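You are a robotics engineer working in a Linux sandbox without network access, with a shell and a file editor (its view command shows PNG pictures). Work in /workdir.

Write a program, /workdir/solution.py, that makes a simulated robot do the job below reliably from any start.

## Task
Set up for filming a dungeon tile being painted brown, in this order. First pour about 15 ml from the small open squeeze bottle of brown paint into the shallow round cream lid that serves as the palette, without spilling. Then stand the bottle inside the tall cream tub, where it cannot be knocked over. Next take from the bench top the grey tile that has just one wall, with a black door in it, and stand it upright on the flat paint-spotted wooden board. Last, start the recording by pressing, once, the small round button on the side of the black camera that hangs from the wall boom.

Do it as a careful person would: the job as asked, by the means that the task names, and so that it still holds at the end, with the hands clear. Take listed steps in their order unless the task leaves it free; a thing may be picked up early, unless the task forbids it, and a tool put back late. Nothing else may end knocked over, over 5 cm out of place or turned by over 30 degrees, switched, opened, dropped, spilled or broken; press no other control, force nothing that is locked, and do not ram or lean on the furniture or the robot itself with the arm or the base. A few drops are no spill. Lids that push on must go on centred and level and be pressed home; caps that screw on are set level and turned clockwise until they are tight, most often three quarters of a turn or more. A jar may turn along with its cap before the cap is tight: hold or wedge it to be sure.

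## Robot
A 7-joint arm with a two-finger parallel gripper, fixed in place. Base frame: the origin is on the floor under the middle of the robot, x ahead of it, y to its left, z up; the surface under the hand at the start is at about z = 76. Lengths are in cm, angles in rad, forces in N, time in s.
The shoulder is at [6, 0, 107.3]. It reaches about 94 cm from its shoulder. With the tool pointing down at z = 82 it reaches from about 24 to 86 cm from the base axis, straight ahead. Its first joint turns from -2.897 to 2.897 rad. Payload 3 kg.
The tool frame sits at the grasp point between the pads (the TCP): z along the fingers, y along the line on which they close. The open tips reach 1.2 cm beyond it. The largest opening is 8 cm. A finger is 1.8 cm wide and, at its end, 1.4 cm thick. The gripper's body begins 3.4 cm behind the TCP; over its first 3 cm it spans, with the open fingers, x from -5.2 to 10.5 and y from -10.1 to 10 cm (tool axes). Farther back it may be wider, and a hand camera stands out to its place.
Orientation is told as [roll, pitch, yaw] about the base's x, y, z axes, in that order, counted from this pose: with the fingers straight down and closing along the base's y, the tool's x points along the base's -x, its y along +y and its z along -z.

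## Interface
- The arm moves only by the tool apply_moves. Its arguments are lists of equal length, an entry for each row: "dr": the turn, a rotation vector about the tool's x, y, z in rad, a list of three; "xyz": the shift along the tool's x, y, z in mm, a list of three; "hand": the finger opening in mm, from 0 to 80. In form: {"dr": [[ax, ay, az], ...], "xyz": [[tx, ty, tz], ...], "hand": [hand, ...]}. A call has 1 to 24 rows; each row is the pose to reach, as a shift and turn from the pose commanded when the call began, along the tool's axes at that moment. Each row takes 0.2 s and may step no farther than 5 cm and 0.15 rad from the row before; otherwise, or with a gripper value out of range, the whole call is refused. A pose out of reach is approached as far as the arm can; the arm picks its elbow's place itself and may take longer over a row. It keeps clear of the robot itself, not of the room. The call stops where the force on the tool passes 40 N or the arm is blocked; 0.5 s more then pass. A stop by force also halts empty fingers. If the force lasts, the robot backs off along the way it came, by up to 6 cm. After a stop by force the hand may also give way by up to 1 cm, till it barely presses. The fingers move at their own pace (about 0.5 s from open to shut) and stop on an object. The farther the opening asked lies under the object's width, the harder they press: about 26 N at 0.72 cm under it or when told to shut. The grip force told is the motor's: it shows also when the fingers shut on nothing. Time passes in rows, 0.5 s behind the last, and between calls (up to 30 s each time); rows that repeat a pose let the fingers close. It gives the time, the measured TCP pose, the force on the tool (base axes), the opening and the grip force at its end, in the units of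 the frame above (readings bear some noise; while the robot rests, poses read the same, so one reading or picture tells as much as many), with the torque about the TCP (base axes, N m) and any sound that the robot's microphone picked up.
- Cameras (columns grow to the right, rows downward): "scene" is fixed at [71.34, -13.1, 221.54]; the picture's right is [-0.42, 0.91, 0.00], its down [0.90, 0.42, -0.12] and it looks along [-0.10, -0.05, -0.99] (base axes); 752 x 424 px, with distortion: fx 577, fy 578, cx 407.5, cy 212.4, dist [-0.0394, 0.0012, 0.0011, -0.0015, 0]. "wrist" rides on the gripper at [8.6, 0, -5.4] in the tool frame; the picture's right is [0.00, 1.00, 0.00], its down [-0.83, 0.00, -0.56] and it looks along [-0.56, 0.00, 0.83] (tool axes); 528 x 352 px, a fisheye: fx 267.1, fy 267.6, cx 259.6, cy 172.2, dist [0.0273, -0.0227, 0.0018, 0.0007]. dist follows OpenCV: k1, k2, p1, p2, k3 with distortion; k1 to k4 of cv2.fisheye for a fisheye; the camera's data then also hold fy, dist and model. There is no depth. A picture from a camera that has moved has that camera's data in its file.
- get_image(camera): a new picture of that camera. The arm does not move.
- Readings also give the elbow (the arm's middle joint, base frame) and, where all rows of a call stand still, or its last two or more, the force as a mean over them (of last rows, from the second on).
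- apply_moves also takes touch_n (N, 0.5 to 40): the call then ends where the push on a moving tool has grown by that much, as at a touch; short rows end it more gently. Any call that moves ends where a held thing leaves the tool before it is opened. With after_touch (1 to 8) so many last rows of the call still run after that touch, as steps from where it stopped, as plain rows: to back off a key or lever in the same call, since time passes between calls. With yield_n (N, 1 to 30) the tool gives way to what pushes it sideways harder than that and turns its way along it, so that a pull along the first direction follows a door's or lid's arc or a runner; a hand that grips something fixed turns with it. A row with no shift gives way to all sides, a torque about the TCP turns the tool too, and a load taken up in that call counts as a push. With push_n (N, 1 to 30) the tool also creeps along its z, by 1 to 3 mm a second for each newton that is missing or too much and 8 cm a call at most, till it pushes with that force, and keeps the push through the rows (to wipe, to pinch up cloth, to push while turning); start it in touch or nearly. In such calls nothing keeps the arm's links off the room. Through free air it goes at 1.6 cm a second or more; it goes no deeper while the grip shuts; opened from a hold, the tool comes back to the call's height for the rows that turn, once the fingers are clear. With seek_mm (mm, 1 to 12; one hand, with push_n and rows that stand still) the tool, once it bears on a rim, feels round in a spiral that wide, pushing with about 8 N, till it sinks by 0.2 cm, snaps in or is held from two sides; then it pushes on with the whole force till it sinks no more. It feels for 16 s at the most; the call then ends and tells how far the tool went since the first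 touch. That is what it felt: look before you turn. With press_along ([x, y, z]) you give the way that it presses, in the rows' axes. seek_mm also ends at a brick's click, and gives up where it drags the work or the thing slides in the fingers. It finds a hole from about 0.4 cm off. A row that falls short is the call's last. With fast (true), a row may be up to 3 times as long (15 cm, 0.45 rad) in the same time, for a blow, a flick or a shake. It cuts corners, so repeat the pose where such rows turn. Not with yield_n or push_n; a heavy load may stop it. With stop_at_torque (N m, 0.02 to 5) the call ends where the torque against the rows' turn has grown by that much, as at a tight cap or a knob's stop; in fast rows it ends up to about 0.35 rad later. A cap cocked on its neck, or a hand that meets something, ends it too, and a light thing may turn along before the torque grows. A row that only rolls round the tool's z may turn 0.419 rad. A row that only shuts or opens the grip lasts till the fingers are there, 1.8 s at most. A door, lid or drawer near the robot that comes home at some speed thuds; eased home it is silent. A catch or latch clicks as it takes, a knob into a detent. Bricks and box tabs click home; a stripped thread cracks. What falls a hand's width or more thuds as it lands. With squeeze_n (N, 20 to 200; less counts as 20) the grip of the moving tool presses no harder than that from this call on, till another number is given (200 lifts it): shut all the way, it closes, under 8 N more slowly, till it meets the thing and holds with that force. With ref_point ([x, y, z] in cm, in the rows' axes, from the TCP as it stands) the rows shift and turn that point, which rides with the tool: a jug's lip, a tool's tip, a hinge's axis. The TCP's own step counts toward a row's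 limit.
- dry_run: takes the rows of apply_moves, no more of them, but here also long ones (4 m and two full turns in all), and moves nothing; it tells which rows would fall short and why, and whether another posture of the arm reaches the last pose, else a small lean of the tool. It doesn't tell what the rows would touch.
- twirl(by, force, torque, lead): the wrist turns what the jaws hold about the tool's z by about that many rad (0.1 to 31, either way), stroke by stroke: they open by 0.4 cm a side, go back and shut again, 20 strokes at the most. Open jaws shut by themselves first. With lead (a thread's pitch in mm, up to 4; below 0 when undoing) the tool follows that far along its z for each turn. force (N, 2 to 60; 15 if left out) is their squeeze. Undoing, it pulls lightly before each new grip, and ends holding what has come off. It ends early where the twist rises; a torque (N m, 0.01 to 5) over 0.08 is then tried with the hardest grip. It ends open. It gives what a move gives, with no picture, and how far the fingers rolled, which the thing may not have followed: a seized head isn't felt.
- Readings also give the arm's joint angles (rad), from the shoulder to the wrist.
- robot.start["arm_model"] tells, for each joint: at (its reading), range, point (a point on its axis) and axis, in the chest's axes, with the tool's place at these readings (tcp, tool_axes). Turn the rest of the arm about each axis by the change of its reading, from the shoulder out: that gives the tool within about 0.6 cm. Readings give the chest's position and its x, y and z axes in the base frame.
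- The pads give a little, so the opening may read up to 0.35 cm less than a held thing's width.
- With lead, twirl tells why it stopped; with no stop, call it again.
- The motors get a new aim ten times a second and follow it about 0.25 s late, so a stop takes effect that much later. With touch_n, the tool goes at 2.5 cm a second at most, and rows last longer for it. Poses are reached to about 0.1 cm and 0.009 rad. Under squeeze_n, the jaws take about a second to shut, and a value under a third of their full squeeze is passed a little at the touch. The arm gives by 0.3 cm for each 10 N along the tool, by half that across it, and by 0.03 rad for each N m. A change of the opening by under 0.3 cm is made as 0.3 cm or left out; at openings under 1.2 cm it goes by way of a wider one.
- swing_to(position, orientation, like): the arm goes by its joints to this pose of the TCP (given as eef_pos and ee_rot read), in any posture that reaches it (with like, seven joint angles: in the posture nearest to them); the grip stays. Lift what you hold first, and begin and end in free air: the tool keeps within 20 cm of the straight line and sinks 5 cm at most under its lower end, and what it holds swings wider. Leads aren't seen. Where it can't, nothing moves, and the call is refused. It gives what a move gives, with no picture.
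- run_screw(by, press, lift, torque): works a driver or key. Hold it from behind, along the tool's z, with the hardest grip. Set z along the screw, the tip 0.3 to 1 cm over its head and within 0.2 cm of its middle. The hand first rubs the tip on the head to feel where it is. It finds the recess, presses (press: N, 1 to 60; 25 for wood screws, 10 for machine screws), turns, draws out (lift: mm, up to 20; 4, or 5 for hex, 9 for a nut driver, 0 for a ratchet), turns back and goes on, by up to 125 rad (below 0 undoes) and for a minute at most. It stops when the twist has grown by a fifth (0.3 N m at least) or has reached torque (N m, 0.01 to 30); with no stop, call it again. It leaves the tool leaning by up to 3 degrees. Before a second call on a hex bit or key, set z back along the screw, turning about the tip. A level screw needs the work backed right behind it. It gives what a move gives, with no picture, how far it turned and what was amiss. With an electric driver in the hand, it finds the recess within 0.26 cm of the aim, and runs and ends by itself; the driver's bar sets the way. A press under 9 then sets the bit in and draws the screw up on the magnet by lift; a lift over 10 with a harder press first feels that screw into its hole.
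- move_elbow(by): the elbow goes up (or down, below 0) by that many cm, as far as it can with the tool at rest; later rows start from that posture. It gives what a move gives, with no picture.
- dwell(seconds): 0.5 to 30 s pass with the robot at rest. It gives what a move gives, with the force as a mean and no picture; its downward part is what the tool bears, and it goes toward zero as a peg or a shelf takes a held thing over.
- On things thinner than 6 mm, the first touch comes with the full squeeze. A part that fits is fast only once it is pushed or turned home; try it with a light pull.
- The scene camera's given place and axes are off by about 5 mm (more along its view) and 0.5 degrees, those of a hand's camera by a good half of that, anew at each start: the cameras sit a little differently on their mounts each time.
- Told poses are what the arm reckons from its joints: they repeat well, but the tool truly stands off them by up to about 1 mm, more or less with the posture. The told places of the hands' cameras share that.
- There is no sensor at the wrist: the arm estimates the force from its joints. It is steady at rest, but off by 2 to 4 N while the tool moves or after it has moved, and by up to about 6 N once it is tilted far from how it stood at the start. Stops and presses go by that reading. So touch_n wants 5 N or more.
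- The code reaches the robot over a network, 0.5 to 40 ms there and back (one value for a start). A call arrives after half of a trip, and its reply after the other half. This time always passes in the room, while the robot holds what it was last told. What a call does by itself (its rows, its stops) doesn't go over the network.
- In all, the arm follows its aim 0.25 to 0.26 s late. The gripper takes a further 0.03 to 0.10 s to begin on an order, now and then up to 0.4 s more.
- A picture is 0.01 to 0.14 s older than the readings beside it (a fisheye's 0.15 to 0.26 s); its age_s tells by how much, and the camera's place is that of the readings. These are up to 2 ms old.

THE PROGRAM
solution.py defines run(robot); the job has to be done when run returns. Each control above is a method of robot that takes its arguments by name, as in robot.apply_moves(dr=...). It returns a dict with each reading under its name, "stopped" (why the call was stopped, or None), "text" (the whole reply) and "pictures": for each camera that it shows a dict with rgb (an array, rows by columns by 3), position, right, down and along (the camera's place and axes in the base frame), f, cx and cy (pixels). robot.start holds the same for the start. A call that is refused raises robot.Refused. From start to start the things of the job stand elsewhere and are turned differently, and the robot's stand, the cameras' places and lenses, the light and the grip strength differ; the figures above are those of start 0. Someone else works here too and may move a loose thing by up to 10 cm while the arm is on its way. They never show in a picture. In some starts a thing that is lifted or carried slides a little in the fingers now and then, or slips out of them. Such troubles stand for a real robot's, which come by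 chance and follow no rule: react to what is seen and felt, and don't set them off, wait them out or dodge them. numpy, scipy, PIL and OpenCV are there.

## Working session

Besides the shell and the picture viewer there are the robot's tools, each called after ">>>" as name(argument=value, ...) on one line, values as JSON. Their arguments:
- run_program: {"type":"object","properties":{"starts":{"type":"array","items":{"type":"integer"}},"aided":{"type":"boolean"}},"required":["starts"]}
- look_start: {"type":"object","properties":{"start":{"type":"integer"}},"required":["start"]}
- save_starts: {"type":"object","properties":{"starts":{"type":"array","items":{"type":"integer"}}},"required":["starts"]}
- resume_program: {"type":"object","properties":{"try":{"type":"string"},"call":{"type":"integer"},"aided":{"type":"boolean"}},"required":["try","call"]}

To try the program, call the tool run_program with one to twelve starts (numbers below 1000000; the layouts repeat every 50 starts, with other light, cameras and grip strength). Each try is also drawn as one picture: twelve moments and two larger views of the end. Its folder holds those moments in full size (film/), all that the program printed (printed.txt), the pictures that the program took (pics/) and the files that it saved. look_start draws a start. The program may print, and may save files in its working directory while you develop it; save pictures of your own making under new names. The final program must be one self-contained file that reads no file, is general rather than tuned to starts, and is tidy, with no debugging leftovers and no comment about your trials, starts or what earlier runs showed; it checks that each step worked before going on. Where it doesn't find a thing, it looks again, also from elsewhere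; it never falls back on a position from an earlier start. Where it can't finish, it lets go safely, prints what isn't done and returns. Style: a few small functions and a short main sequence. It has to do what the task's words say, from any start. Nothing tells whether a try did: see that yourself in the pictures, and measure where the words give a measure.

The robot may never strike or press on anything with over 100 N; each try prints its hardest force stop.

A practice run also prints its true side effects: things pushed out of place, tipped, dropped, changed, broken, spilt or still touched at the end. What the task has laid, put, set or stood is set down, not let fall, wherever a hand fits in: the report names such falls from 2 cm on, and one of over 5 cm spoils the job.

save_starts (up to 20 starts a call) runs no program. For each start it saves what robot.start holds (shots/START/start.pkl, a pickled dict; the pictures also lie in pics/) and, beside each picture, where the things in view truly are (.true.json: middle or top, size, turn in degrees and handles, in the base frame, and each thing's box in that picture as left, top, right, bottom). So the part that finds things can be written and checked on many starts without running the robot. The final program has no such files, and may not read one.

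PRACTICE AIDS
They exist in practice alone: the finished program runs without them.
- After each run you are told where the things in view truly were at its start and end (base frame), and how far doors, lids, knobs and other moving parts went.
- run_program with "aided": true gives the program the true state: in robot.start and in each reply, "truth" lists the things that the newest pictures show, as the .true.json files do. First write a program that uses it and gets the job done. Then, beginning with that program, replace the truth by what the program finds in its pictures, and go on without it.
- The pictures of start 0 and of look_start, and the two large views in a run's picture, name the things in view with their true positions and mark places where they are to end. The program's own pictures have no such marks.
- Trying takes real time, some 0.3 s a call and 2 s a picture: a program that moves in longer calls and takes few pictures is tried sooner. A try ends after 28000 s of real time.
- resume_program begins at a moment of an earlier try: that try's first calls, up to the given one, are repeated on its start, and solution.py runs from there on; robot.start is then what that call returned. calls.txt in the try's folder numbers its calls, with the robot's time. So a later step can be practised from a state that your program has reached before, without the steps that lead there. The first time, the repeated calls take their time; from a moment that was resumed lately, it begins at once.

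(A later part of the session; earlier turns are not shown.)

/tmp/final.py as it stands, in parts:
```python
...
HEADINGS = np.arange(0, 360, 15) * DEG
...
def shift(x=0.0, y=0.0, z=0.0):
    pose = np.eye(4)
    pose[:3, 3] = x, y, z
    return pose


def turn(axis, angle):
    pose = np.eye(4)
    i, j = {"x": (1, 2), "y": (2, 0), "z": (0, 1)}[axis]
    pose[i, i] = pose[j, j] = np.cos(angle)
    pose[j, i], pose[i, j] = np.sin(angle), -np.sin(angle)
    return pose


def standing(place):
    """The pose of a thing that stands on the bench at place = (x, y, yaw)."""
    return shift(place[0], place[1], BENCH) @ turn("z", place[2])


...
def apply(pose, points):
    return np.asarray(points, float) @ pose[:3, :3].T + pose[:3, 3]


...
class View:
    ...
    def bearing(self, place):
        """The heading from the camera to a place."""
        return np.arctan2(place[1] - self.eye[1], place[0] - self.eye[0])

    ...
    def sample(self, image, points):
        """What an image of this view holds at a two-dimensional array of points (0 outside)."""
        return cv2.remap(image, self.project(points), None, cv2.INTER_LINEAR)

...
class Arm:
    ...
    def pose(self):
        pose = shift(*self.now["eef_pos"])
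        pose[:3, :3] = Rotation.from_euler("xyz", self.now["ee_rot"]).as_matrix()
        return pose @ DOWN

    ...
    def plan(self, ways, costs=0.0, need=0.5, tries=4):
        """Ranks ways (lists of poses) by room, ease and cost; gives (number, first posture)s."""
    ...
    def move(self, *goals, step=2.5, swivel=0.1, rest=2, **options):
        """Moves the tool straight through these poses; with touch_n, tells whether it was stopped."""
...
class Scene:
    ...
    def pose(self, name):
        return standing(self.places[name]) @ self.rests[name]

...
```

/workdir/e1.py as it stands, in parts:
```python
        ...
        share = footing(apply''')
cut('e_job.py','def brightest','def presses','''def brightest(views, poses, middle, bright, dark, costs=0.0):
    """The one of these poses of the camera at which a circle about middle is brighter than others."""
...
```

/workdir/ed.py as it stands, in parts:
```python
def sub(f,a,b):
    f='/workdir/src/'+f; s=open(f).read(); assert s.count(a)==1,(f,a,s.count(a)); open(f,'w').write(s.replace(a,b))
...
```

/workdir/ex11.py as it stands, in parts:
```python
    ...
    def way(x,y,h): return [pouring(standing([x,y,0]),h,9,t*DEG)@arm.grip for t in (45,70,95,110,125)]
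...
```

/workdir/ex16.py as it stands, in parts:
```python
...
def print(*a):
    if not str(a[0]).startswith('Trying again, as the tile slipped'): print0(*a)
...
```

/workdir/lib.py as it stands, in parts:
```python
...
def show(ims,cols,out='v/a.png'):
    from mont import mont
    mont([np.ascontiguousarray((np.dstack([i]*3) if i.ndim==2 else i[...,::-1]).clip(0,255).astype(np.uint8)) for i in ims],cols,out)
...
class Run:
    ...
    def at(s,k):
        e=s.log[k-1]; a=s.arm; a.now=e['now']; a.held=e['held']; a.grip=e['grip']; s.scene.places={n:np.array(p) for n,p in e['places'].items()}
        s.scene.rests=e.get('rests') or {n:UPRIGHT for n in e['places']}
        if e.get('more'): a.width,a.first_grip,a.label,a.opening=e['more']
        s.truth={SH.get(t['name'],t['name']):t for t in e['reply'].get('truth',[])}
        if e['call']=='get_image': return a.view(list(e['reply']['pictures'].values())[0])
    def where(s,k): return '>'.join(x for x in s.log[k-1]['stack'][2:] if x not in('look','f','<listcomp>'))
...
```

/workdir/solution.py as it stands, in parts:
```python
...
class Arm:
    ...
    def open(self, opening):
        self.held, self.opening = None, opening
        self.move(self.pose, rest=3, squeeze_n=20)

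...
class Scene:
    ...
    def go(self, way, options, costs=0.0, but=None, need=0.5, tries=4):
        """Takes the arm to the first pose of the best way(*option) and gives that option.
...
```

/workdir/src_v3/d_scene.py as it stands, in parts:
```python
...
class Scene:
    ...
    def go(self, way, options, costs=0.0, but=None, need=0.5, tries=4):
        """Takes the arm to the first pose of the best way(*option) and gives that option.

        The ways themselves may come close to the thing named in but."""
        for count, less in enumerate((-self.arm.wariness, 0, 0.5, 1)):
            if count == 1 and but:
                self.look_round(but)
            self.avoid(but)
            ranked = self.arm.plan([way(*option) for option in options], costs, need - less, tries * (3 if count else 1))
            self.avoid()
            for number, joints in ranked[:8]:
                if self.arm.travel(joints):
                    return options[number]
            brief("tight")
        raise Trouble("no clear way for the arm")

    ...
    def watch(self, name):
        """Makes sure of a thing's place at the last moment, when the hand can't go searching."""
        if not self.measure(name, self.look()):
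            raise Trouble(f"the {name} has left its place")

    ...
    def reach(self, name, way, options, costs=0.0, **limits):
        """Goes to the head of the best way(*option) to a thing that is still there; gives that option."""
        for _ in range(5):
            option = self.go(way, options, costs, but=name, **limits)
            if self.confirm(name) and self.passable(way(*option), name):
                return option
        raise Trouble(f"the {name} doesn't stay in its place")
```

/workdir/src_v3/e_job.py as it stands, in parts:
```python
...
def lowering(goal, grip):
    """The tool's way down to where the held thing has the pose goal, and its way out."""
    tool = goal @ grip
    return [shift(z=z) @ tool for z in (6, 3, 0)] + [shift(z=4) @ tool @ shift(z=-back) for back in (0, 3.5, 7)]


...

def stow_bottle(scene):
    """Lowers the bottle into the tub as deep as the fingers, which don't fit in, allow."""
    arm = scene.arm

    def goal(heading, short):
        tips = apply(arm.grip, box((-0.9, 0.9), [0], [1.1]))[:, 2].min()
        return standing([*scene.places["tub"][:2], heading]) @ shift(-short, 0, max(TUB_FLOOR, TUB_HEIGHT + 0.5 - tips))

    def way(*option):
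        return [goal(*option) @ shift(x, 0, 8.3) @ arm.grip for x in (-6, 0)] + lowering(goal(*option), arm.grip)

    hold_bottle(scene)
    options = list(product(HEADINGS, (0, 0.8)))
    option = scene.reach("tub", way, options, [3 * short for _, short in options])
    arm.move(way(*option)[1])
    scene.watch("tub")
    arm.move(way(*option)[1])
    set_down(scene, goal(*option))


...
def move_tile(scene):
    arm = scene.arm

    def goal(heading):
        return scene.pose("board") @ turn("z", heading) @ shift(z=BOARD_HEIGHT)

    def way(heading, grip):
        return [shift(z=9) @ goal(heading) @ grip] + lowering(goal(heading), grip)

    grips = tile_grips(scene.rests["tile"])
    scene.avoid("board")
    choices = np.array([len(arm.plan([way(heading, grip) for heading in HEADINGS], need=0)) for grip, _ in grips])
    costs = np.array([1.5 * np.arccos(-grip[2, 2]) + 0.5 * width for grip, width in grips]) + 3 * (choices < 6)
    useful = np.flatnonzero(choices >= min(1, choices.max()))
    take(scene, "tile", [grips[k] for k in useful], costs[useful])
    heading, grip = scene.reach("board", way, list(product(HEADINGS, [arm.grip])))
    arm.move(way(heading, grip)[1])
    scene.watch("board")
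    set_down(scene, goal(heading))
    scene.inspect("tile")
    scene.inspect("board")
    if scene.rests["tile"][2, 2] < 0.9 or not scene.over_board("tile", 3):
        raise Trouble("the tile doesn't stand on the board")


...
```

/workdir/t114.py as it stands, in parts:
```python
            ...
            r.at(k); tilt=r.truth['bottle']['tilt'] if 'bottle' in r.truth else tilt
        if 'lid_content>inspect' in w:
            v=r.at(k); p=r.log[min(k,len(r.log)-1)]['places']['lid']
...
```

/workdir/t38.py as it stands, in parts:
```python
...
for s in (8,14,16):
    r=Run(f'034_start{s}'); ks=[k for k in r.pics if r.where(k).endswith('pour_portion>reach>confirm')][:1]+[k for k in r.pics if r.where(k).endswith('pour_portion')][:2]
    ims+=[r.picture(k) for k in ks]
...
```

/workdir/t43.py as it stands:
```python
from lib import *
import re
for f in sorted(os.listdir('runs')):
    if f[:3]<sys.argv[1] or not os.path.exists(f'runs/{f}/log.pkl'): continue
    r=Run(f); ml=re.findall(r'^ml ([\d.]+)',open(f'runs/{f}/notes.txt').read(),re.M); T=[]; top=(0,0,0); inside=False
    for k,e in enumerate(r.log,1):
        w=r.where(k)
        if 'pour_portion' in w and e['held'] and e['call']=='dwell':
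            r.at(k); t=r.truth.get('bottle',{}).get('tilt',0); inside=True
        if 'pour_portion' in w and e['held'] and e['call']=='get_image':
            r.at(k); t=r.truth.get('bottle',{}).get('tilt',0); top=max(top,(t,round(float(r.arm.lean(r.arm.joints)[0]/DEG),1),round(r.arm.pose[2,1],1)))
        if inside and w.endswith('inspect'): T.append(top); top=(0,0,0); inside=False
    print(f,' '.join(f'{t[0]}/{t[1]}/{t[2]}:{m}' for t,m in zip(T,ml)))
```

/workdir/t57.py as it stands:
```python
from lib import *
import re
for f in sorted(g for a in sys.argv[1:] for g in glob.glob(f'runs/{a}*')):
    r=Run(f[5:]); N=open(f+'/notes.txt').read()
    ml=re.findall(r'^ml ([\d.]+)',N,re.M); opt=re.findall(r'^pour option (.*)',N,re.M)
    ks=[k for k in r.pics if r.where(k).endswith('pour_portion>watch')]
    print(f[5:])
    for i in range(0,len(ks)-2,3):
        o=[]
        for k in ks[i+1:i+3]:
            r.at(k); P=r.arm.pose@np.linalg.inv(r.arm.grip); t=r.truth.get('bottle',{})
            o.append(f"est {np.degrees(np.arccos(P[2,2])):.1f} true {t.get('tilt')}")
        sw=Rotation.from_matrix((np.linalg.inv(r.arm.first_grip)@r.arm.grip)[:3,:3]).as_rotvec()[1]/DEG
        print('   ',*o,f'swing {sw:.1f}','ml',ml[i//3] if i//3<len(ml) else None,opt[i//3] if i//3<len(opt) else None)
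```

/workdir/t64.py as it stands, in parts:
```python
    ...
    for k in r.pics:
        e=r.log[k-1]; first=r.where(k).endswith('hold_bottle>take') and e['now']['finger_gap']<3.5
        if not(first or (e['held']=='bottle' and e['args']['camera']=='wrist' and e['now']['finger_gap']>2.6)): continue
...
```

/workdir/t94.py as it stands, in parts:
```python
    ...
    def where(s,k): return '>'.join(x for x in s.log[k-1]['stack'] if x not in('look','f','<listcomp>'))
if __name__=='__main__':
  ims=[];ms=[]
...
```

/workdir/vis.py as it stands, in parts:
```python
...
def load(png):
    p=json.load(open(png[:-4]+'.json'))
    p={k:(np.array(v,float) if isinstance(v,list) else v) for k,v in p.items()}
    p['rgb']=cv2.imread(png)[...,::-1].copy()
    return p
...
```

```bash
cd /workdir && export OMP_NUM_THREADS=1 OPENBLAS_NUM_THREADS=1; cat > t115.py <<'EOF'
from lib import *
import lib
note=brief=lambda *a:None
lib.note=lib.brief=note
ims=[]
for f in sys.argv[1:]:
    r=Run(f)
    ks=[k for k in r.pics if 'hold_bottle>take' in r.where(k) and r.log[k-1]['args']['camera']=='wrist']
    k=ks[1]; v=r.at(k); p=r.log[k]['places']['bottle']
    B=standing([*p[:2],v.bearing(p)])
    z=np.linspace(10.5,0,420); a=np.pi+np.linspace(-1.3,1.3,124)
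    rad=np.interp(z,[0,8,9,10.5],[1.6,1.6,0.65,0.62])[:,None]
    P=np.stack(np.broadcast_arrays(rad*np.cos(a),rad*np.sin(a),z[:,None]),-1)
    im=v.sample(v.rgb,apply(B,P)); im=(im*110/im[100:220].mean()).clip(0,255).astype(np.uint8).copy()
    for h in range(4,10): cv2.line(im,(0,int((10.5-h)*40)),(8,int((10.5-h)*40)),(255,0,255))
    cv2.putText(im,f[-3:],(2,12),0,0.45,(255,255,0)); ims.append(im)
show(ims,10)
EOF
python3 t115.py 070_start60{0,1,2,3,4,5,6,7,8,9}
```

```text
(no output)
```

View /workdir/v/a.png

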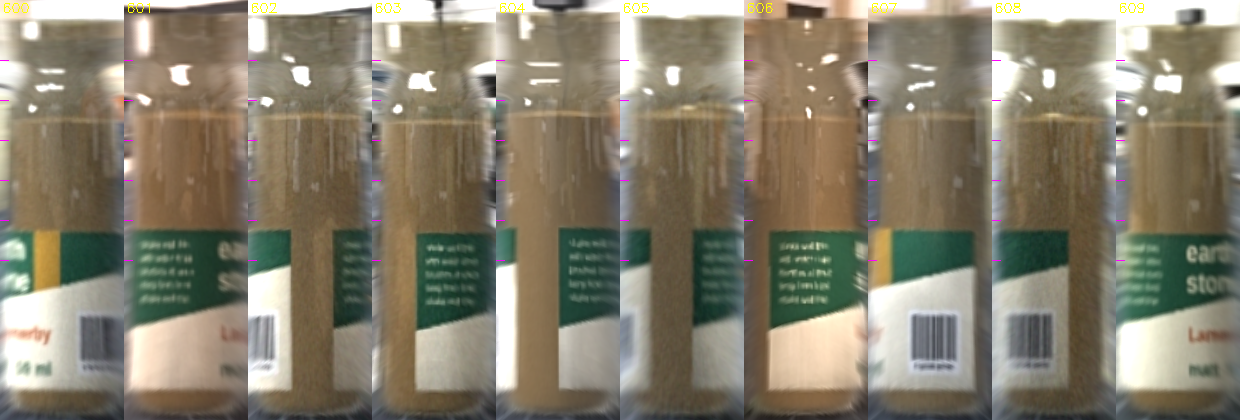

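```bash
cd /workdir && export OMP_NUM_THREADS=1 OPENBLAS_NUM_THREADS=1; cat > t116.py <<'EOF'
from lib import *
import lib
note=brief=lambda *a:None
lib.note=lib.brief=note
def unrolled(v,B,txt):
    e=apply(np.linalg.inv(B),v.eye); B=B@turn('z',np.arctan2(-e[1],-e[0]))
    z=np.linspace(9.5,2,300); a=np.pi+np.linspace(-1.3,1.3,124)
    rad=np.interp(z,[0,8,9,10.5],[1.6,1.6,0.65,0.62])[:,None]
    P=np.stack(np.broadcast_arrays(rad*np.cos(a),rad*np.sin(a),z[:,None]),-1)
    im=v.sample(v.rgb,apply(B,P)); im=(im*110/im[80:180,40:84].mean()).clip(0,255).astype(np.uint8).copy()
    for h in range(3,10): cv2.line(im,(0,int((9.5-h)*40)),(8,int((9.5-h)*40)),(255,0,255))
    cv2.putText(im,txt,(2,12),0,0.45,(255,255,0)); return im
if __name__=='__main__':
  rows=[[],[],[]]
  for f in sys.argv[1:]:
    r=Run(f)
    H=[k for k in r.pics if r.log[k-1]['args']['camera']=='wrist' and r.log[k-1]['held']=='bottle']
    a=[k for k in H if 'pour_portion>reach' in r.where(k)][0]; b=[k for k in H if 'lid_content' in r.where(k)][-1]; c=[k for k in H if 'stow_bottle' in r.where(k)][-1]
    for row,k in zip(rows,(a,b,c)):
        v=r.at(k); g=r.log[k]['grip']; B=r.arm.pose@np.linalg.inv(g)
        row.append(unrolled(v,B,f"{f[-3:]} t{np.degrees(np.arccos(min(1,B[2,2]))):.0f}"))
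  show(sum(rows,[]),len(rows[0]))
EOF
python3 t116.py 070_start60{0,1,2,3,4,5,6,7,8,9}
```

```text
(no output)
```

View /workdir/v/a.png

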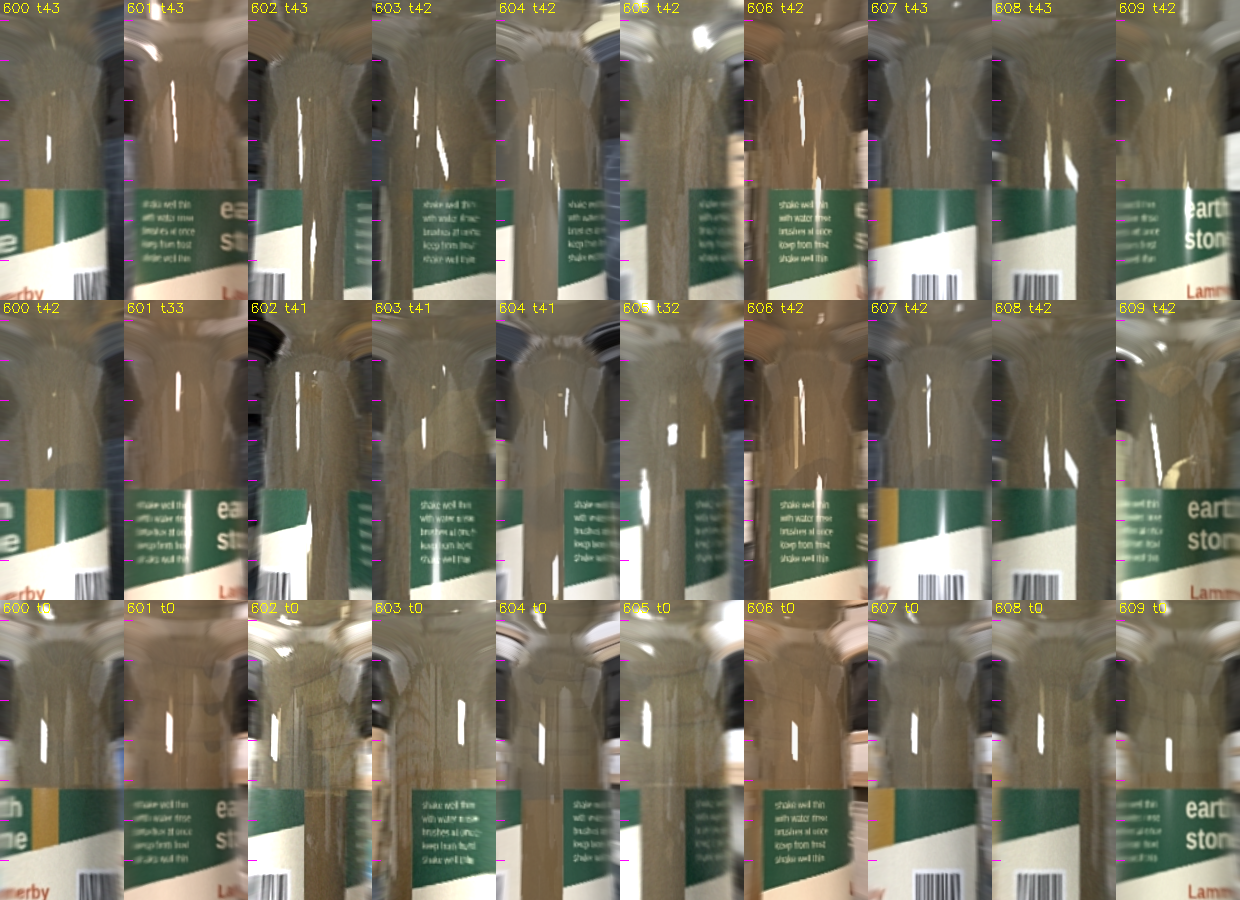

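```bash
cd /workdir && for f in ex4.py ex5.py ex6.py ex10.py ex11.py; do echo "== $f"; cut -c1-220 $f | head -24; done; grep -n "ml" t43.py t57.py | cut -c1-260; cat dev_restore.py | cut -c1-200
```

```text
== ex4.py
import pickle,time
def pour_pose(lid,psi,phi,th,G):
    h=max(4.2,10.1*np.cos(th)+1.05*np.sin(th)+1.8)
    return shift(lid[0],lid[1],BENCH+h)@turn('z',psi)@shift(-0.6)@turn('y',th)@shift(-0.55,0,-10.1)@turn('z',phi)@G
def run(robot):
    arm=Arm(robot); T=dev_truth(robot.start); key,yaw=dev_bench(T); log=[]
    def snap(n):
        r=robot.get_image(camera='wrist'); log.append((n,arm.now,r)); 
        t=dev_truth(r); print(n,arm.now['time_s'],arm.now['force'],arm.now['finger_gap'],{k:v for k,v in t.get('bottle',{}).items() if k not in('name','size','box','foot_top_z')},{k:v for k,v in t.get('lid',{}).items() i
    arm.obstacles=dev_obstacles(key,yaw,T,['bottle'])
    b=T['bottle']['centre']; a=40*DEG; G=shift(0,0,6.9)@leaning(0,a)
    hs=np.arange(0,360,15)*DEG
    ways=[[standing([b[0],b[1],h])@G@shift(0,0,-d) for d in (9,6,3,0)] for h in hs]
    t0=time.time(); k=arm.go(ways); print(k,time.time()-t0)
    snap('pre'); arm.move(ways[k][-1]); snap('at')
    arm.opening=0; arm.move(arm.pose,rest=6,squeeze_n=20); snap('grip')
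    arm.move(shift(0,0,8)@arm.pose); snap('up')
    Gi=np.linalg.inv(G); arm.load=np.c_[apply(Gi,[[0,0,z] for z in (1.4,3.2,5,7)]),[1.9]*4]; arm.keep_up=Gi[:3,2]
    l=T['lid']['centre']
    C=list(product(hs,[-15*DEG,0,15*DEG]))
    ways=[[pour_pose(l,p,f,th*DEG,G) for th in (30,45,60,75,90)] for p,f in C]
    t0=time.time(); k=arm.go(ways,[abs(f)*3 for p,f in C]); print(k,C[k],time.time()-t0)
    snap('over')
    P=lambda th:pour_pose(l,*C[k],th*DEG,G)
== ex5.py
import pickle,time
def pour_pose(lid,psi,phi,th,G):
    h=max(4.2,10.1*np.cos(th)+1.05*np.sin(th)+1.8)
    return shift(lid[0],lid[1],BENCH+h)@turn('z',psi)@shift(-0.3)@turn('y',th)@shift(-0.55,0,-10.1)@turn('z',phi)@G
def run(robot):
    arm=Arm(robot); T=dev_truth(robot.start); key,yaw=dev_bench(T); log=[]
    def snap(n):
        r=robot.get_image(camera='wrist'); log.append((n,arm.now,r)); 
        t=dev_truth(r); print(n,arm.now['time_s'],arm.now['force'],arm.now['finger_gap'],t.get('bottle',{}).get('tilt'),{k:v for k,v in t.get('lid',{}).items() if k not in('name','size','box','centre','yaw','tilt','foot_
    arm.obstacles=dev_obstacles(key,yaw,T,['bottle'])
    b=T['bottle']['centre']; a=45*DEG; G=shift(0,0,6.9)@leaning(0,a)
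    hs=np.arange(0,360,15)*DEG
    ways=[[standing([b[0],b[1],h])@G@shift(0,0,-d) for d in (9,6,3,0)] for h in hs]
    k=arm.go(ways)
    arm.move(ways[k][-1]); snap('at')
    arm.opening=0; arm.move(arm.pose,rest=6,squeeze_n=20); snap('grip')
    arm.move(shift(0,0,8)@arm.pose); snap('up')
    Gi=np.linalg.inv(G); arm.load=np.c_[apply(Gi,[[0,0,z] for z in (1.4,3.2,5,7)]),[1.9]*4]; arm.keep_up=Gi[:3,2]
    l=T['lid']['centre']
    C=list(product(hs,[-15*DEG,0,15*DEG]))
    look=lambda p:shift(l[0],l[1],BENCH+4)@turn('z',p)@shift(2.5)@turn('y',45*DEG)@G
    ways=[[look(p)]+[pour_pose(l,p,f,th*DEG,G) for th in (45,60,75,90,102)] for p,f in C]
    k=arm.go(ways,[abs(f)*3 for p,f in C]); print(k,C[k],[x.max() for x in arm.last_plan])
    snap('L0')
== ex6.py
import pickle,time
def pour_pose(lid,psi,phi,th,G):
    h=max(4.2,10.1*np.cos(th)+1.05*np.sin(th)+1.8)
    return shift(lid[0],lid[1],BENCH+h)@turn('z',psi)@shift(-0.0)@turn('y',th)@shift(-0.55,0,-10.1)@turn('z',phi)@G
def run(robot):
    arm=Arm(robot); T=dev_truth(robot.start); key,yaw=dev_bench(T); log=[]
    def snap(n):
        r=robot.get_image(camera='wrist'); log.append((n,arm.now,r)); 
    arm.obstacles=dev_obstacles(key,yaw,T,['bottle'])
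    b=T['bottle']['centre']; a=45*DEG; G=shift(0,0,6.9)@leaning(0,a)
    hs=np.arange(0,360,15)*DEG
    ways=[[standing([b[0],b[1],h])@G@shift(0,0,-d) for d in (9,6,3,0)] for h in hs]
    k=arm.go(ways); W=ways[k]; snap('pre')
    arm.move(ways[k][-1]); snap('at')
    arm.opening=0; arm.move(arm.pose,rest=6,squeeze_n=20); snap('grip')
    arm.move(shift(0,0,8)@arm.pose); snap('up')
    Gi=np.linalg.inv(G); arm.load=np.c_[apply(Gi,[[0,0,z] for z in (1.4,3.2,5,7)]),[1.9]*4]; arm.keep_up=Gi[:3,2]
    l=np.array(T['lid']['centre'])+OFF
    C=list(product(hs,[-15*DEG,0,15*DEG]))
    look=lambda p:shift(l[0],l[1],BENCH+5)@turn('z',p)@shift(4)@turn('y',45*DEG)@G
    ways=[[look(p)]+[pour_pose(l,p,f,th*DEG,G) for th in (45,60,75,90)] for p,f in C]
    k=arm.go(ways,[abs(f)*3 for p,f in C])
    snap('L0')
    P=lambda th:pour_pose(l,*C[k],th*DEG,G)
== ex10.py
import pickle
def run(robot):
    arm,scene=restore(robot,'014_start0',26); log=[]
    arm.grip=arm.grip@shift(-0.3,0,0.15)
    def snap(n): log.append((n,arm.now,robot.get_image(camera='wrist')))
    P=lambda c,t:shift(0.2)@pouring(standing([*c,0]),0,4.4,t*DEG)@arm.grip
    tests=[((58,-24),90,1),((58,-16),95,1),((58,-8),100,1),((58,0),95,10)]
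    arm.move(shift(0,0,8)@arm.pose)
    for i,(c,t,w) in enumerate(tests):
        try: scene.go([[shift(z=6)@P(c,45),P(c,45),P(c,70),P(c,t)]],need=-0.9)
        except Trouble: continue
        arm.move(P(c,45),P(c,60),swivel=0.1)
        up=[P(c,a) for a in np.linspace(60,t,6)[1:]]
        t0=arm.now['time_s']; arm.move(*up,*[up[-1]]*w,*up[-2::-1],P(c,60),P(c,52),P(c,45),swivel=0.149,step=4.9,rest=3); print(arm.now['time_s']-t0)
        arm.move(shift(-4,0,6)@beside(standing([*c,0]),0,-1,4.5)@arm.grip); snap(f'after{i}')
        log[-1]+=(c,)
    pickle.dump((robot.start,log),open('log.pkl','wb'))
== ex11.py
import pickle,glob
def run(robot):
    t=robot.start['time_s']; p=robot.start.get('eef_pos')
    C=[(abs(e['now']['time_s']-t)+np.abs(np.subtract(e['now']['eef_pos'],p)).sum(),f,k+1) for f in open('/workdir/which.txt').read().split() for k,e in enumerate(pickle.load(open('/workdir/runs/'+f+'/log.pkl','rb'))[1]) 
    _,folder,call=min(C); print(min(C))
    arm,scene=restore(robot,folder,int(call))
    lid=scene.places['lid']
    def way(x,y,h): return [pouring(standing([x,y,0]),h,9,t*DEG)@arm.grip for t in (45,70,95,110,125)]
    options=[(lid[0]+d*np.cos(a),lid[1]+d*np.sin(a),h) for d in (14,22) for a in HEADINGS[::3] for h in HEADINGS[::2]]
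    ok=lambda x,y: scene.heights[int(x)+115-4:int(x)+115+5,int(y)+115-4:int(y)+115+5].max()<2 and np.hypot(x,y)>45 and all(np.hypot(x-p[0],y-p[1])>THINGS.get(n,0)+6 for n,p in scene.places.items() if n!='camera')
    options=[o for o in options if ok(*o[:2])]
    o=options[scene.go([way(*o) for o in options])]
    arm.move(*way(*o))
    for _ in range(3): robot.dwell(seconds=25)
t43.py:5:    r=Run(f); ml=re.findall(r'^ml ([\d.]+)',open(f'runs/{f}/notes.txt').read(),re.M); T=[]; top=(0,0,0); inside=False
t43.py:13:    print(f,' '.join(f'{t[0]}/{t[1]}/{t[2]}:{m}' for t,m in zip(T,ml)))
t57.py:5:    ml=re.findall(r'^ml ([\d.]+)',N,re.M); opt=re.findall(r'^pour option (.*)',N,re.M)
t57.py:14:        print('   ',*o,f'swing {sw:.1f}','ml',ml[i//3] if i//3<len(ml) else None,opt[i//3] if i//3<len(opt) else None)

import pickle
def restore(robot,folder,call):
    st,log,extra=pickle.load(open('/workdir/runs/'+folder+'/log.pkl','rb'))
    now=robot.start; robot.start=st; arm=Arm(robot); scene=Scene(arm); e=log[call-1]
    arm.now=now if 'eef_pos' in now else e['now']
    scene.heights,scene.cups=extra; scene.places={n:np.array(p) for n,p in e['places'].items()}; arm.held,arm.grip=e['held'],e['grip']
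    scene.rests=e.get('rests') or {n:UPRIGHT for n in e['places']}; arm.width=arm.now['finger_gap']
    if e.get('more'): arm.width,arm.first_grip,arm.label,_=e['more']
    arm.opening=0 if arm.held else arm.now['finger_gap']
    return arm,scene
```

```bash
cd /workdir && python3 - <<'EOF'
s=open('ex11.py').read()
s=s.replace("o=options[scene.go([way(*o) for o in options])]","o=scene.go(way,options)")
open('ex11.py','w').write(s)
import pickle
for f in ('602','603','604','605','608'):
    st,log,_=pickle.load(open(f'runs/070_start{f}/log.pkl','rb'))
    H=[(k+1,'>'.join(e['stack'])) for k,e in enumerate(log) if e['call']=='get_image' and e['held']=='bottle']
    print(f,[k for k,w in H if 'pour_portion>reach' in w][0],[k for k,w in H if 'lid_content' in w][-1])
EOF
echo 070_start602 070_start603 070_start604 070_start605 070_start608 > which.txt; cat src/[a-z]_*.py dev_restore.py ex11.py > solution.py; python3 -m py_compile solution.py
```

```text
602 60 106
603 32 124
604 32 73
605 36 82
608 39 81
```

>>> resume_program(try="070_start604", call=32, aided=true)

```text
start 604: the program ran to its end; ended at 160 s after 8 calls; force stops 0; side effects: spilled 44 ml or g; earth stone is still touched; something was spilt; picture: runs/071_start604/film.png
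truly, at the start (base frame, cm): earth stone paint bottle middle [64.3, 42.3, 81.1], turned 140.0 degrees; palette lid middle [60.2, 10.1, 76.9], turned -76.0 degrees; cream mixing tub middle [69.4, 18.8, 80.0], turned 65.0 degrees; single doorway tile middle [48.9, 26.5, 78.9], turned 170.0 degrees; drying board middle [66.7, -5.0, 76.3], turned 21.0 degrees
truly, at the end (base frame, cm): earth stone paint bottle middle [59.8, 21.3, 88.3], turned -169.0 degrees; palette lid middle [60.2, 10.1, 76.9], turned -76.0 degrees; cream mixing tub middle [69.4, 18.8, 80.0], turned 65.0 degrees; single doorway tile middle [48.9, 26.5, 78.9], turned 170.0 degrees; drying board middle [66.7, -5.0, 76.3], turned 21.0 degrees; overhead camera record key middle [79.5, 7.2, 103.5], slid to -0.0 (shut 0.0, open 0.2); earth stone paint bottle cap middle [70.7, 35.4, 77.9], turned -45.0 degrees; overhead camera middle [80.3, 4.0, 102.7], turned to -35.0 degrees (shut -35.0, open 35.0); corner doorway tile middle [88.9, 5.2, 78.9], turned -155.0 degrees; rinse water cup middle [95.9, 20.1, 81.0], turned -45.0 degrees; grey floor tile middle [41.7, 54.5, 76.4], turned -40.0 degrees; bare floor tile middle [47.7, 60.5, 76.3], turned -48.0 degrees; blue acrylic bottle middle [84.0, 59.1, 85.8], turned -62.0 degrees; blue acrylic bottle cap middle [84.0, 59.1, 96.5], turned -62.0 degrees
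truly, parts that move: overhead camera turns from -35 (shut) to 35 (open) degrees: -35 at the start, -35 to -35 on the way, -35 at the end; overhead camera record key slides from 0 (shut) to 2 (open) mm: -0 at the start, -0 to -0 on the way, -0 at the end
(np.float64(0.020000000000004903), '070_start604', 32)
```

>>> resume_program(try="070_start604", call=73, aided=true)

```text
start 604: the program ran to its end; ended at 239 s after 7 calls; force stops 0; side effects: spilled 26 ml or g; earth stone is still touched; something was spilt; picture: runs/072_start604/film.png
truly, at the start (base frame, cm): earth stone paint bottle middle [64.3, 42.3, 81.1], turned 140.0 degrees; palette lid middle [60.2, 10.1, 76.9], turned -76.0 degrees; cream mixing tub middle [69.4, 18.8, 80.0], turned 65.0 degrees; single doorway tile middle [48.9, 26.5, 78.9], turned 170.0 degrees; drying board middle [66.7, -5.0, 76.3], turned 21.0 degrees
truly, at the end (base frame, cm): earth stone paint bottle middle [43.2, 9.8, 88.3], turned 100.0 degrees; cream mixing tub middle [69.4, 18.8, 80.0], turned 65.0 degrees; single doorway tile middle [48.9, 26.5, 78.9], turned 170.0 degrees; drying board middle [66.7, -5.0, 76.3], turned 21.0 degrees; earth stone paint bottle cap middle [70.7, 35.4, 77.9], turned -45.0 degrees; overhead camera middle [80.3, 4.0, 102.7], turned to -35.0 degrees (shut -35.0, open 35.0)
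truly, parts that move: overhead camera turns from -35 (shut) to 35 (open) degrees: -35 at the start, -35 to -35 on the way, -35 at the end
(np.float64(0.1499999999999968), '070_start604', 73)
```

>>> resume_program(try="070_start605", call=36, aided=true)

```text
start 605: the program ran to its end; ended at 165 s after 7 calls; force stops 0; side effects: spilled 44 ml or g; earth stone is still touched; something was spilt; picture: runs/073_start605/film.png
truly, at the start (base frame, cm): earth stone paint bottle middle [41.6, 67.1, 81.1], turned -133.0 degrees; palette lid middle [45.5, 24.1, 76.9], turned 4.0 degrees; cream mixing tub middle [58.2, 70.0, 80.0], turned -119.0 degrees; single doorway tile middle [33.6, 75.3, 78.9], turned 110.0 degrees; drying board middle [31.6, 36.4, 76.3], turned -98.0 degrees
truly, at the end (base frame, cm): earth stone paint bottle middle [46.5, 43.5, 88.5], turned -140.0 degrees; palette lid middle [45.5, 24.1, 76.9], turned 4.0 degrees; cream mixing tub middle [58.2, 70.0, 80.0], turned -119.0 degrees; single doorway tile middle [33.6, 75.3, 78.9], turned 110.0 degrees; drying board middle [31.6, 36.4, 76.3], turned -98.0 degrees; rinse water cup middle [64.0, 44.9, 81.0], turned -45.0 degrees; corner doorway tile middle [57.1, 29.9, 78.9], turned -155.0 degrees; overhead camera middle [48.5, 28.7, 102.7], turned to -35.0 degrees (shut -35.0, open 35.0); fine paint brush middle [63.5, 19.7, 76.3], turned 131.0 degrees; used paper towel middle [52.0, 8.2, 76.4], its own corners [[55.8, 17.5, 76.9], [42.2, 7.6, 76.0], [48.3, -1.2, 76.4], [61.8, 8.6, 76.3]], 100% lying open; blue acrylic bottle middle [52.2, 83.8, 85.8], turned -62.0 degrees; castle grey paint bottle cap middle [73.5, 17.7, 87.5], turned -105.0 degrees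; castle grey paint bottle middle [73.5, 17.7, 81.2], turned -105.0 degrees; gold paint bottle middle [71.6, 75.7, 86.4], turned -9.0 degrees; blue acrylic bottle cap middle [52.2, 83.8, 96.5], turned -62.0 degrees; clear mixing cup middle [79.3, 67.2, 83.8], turned -45.0 degrees
truly, parts that move: overhead camera turns from -35 (shut) to 35 (open) degrees: -35 at the start, -35 to -35 on the way, -35 at the end
(np.float64(0.019999999999988916), '070_start605', 36)
```

>>> resume_program(try="070_start605", call=82, aided=true)

```text
start 605: the program ran to its end; ended at 259 s after 9 calls; force stops 0; side effects: spilled 30 ml or g; earth stone is still touched; something was spilt; picture: runs/074_start605/film.png
truly, at the start (base frame, cm): earth stone paint bottle middle [41.6, 67.1, 81.1], turned -133.0 degrees; palette lid middle [45.5, 24.1, 76.9], turned 4.0 degrees; cream mixing tub middle [58.2, 70.0, 80.0], turned -119.0 degrees; single doorway tile middle [33.6, 75.3, 78.9], turned 110.0 degrees; drying board middle [31.6, 36.4, 76.3], turned -98.0 degrees
truly, at the end (base frame, cm): earth stone paint bottle middle [46.7, 43.4, 88.6], turned -139.0 degrees; palette lid middle [45.5, 24.1, 76.9], turned 4.0 degrees; cream mixing tub middle [58.2, 70.0, 80.0], turned -119.0 degrees; single doorway tile middle [33.6, 75.3, 78.9], turned 110.0 degrees; drying board middle [31.6, 36.4, 76.3], turned -98.0 degrees; rinse water cup middle [64.0, 44.9, 81.0], turned -45.0 degrees; corner doorway tile middle [57.1, 29.9, 78.9], turned -155.0 degrees; overhead camera middle [48.5, 28.7, 102.7], turned to -35.0 degrees (shut -35.0, open 35.0); fine paint brush middle [63.5, 19.7, 76.3], turned 131.0 degrees; used paper towel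 middle [52.0, 8.2, 76.4], its own corners [[55.8, 17.5, 76.9], [42.2, 7.6, 76.0], [48.3, -1.2, 76.4], [61.8, 8.6, 76.3]], 100% lying open; castle grey paint bottle cap middle [73.5, 17.7, 87.5], turned -105.0 degrees; blue acrylic bottle middle [52.2, 83.8, 85.8], turned -62.0 degrees; castle grey paint bottle middle [73.5, 17.7, 81.2], turned -105.0 degrees; gold paint bottle middle [71.6, 75.7, 86.4], turned -9.0 degrees; blue acrylic bottle cap middle [52.2, 83.8, 96.5], turned -62.0 degrees; clear mixing cup middle [79.3, 67.2, 83.8], turned -45.0 degrees
truly, parts that move: overhead camera turns from -35 (shut) to 35 (open) degrees: -35 at the start, -35 to -35 on the way, -35 at the end; tripod camera shutter key slides from 0 (shut) to 2 (open) mm: -0 at the start, -0 to -0 on the way, -0 at the end
(np.float64(0.05000000000001492), '070_start605', 82)
```

```bash
cd /workdir && cat > /tmp/e.py <<'EOF'
from ed import *
sub('e_job.py','''    return [shift(z=z) @ tool for z in (6, 3, 0)] + [shift(z=4) @ tool @ shift(z=-back) for back in (0, 3.5, 7)]''',
'''    return [shift(z=z) @ tool for z in (4, 2, 0)] + [shift(z=4) @ tool @ shift(z=-back) for back in (0, 3.5, 7)]''')
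sub('e_job.py','''        return [shift(z=9) @ goal(heading) @ grip] + lowering(goal(heading), grip)''','''        return lowering(goal(heading), grip)''')
sub('e_job.py','''    heading, grip = scene.reach("board", way, list(product(HEADINGS, [arm.grip])))
    arm.move(way(heading, grip)[1])
    scene.watch("board")
''','''    heading, _ = scene.reach("board", way, list(product(HEADINGS, [arm.grip])))
''')
sub('d_scene.py','''            ranked = self.arm.plan([way(*option) for option in options], costs, need - less, tries * (3 if count else 1))
''','''            ways = [way(*option) for option in options]
            ranked = self.arm.plan(ways, costs, need - less, 3 * tries if count else tries)
''')
EOF
PYTHONPATH=. python3 /tmp/e.py; sh mk.sh dev_log.py
```

```text
1387 solution.py
```

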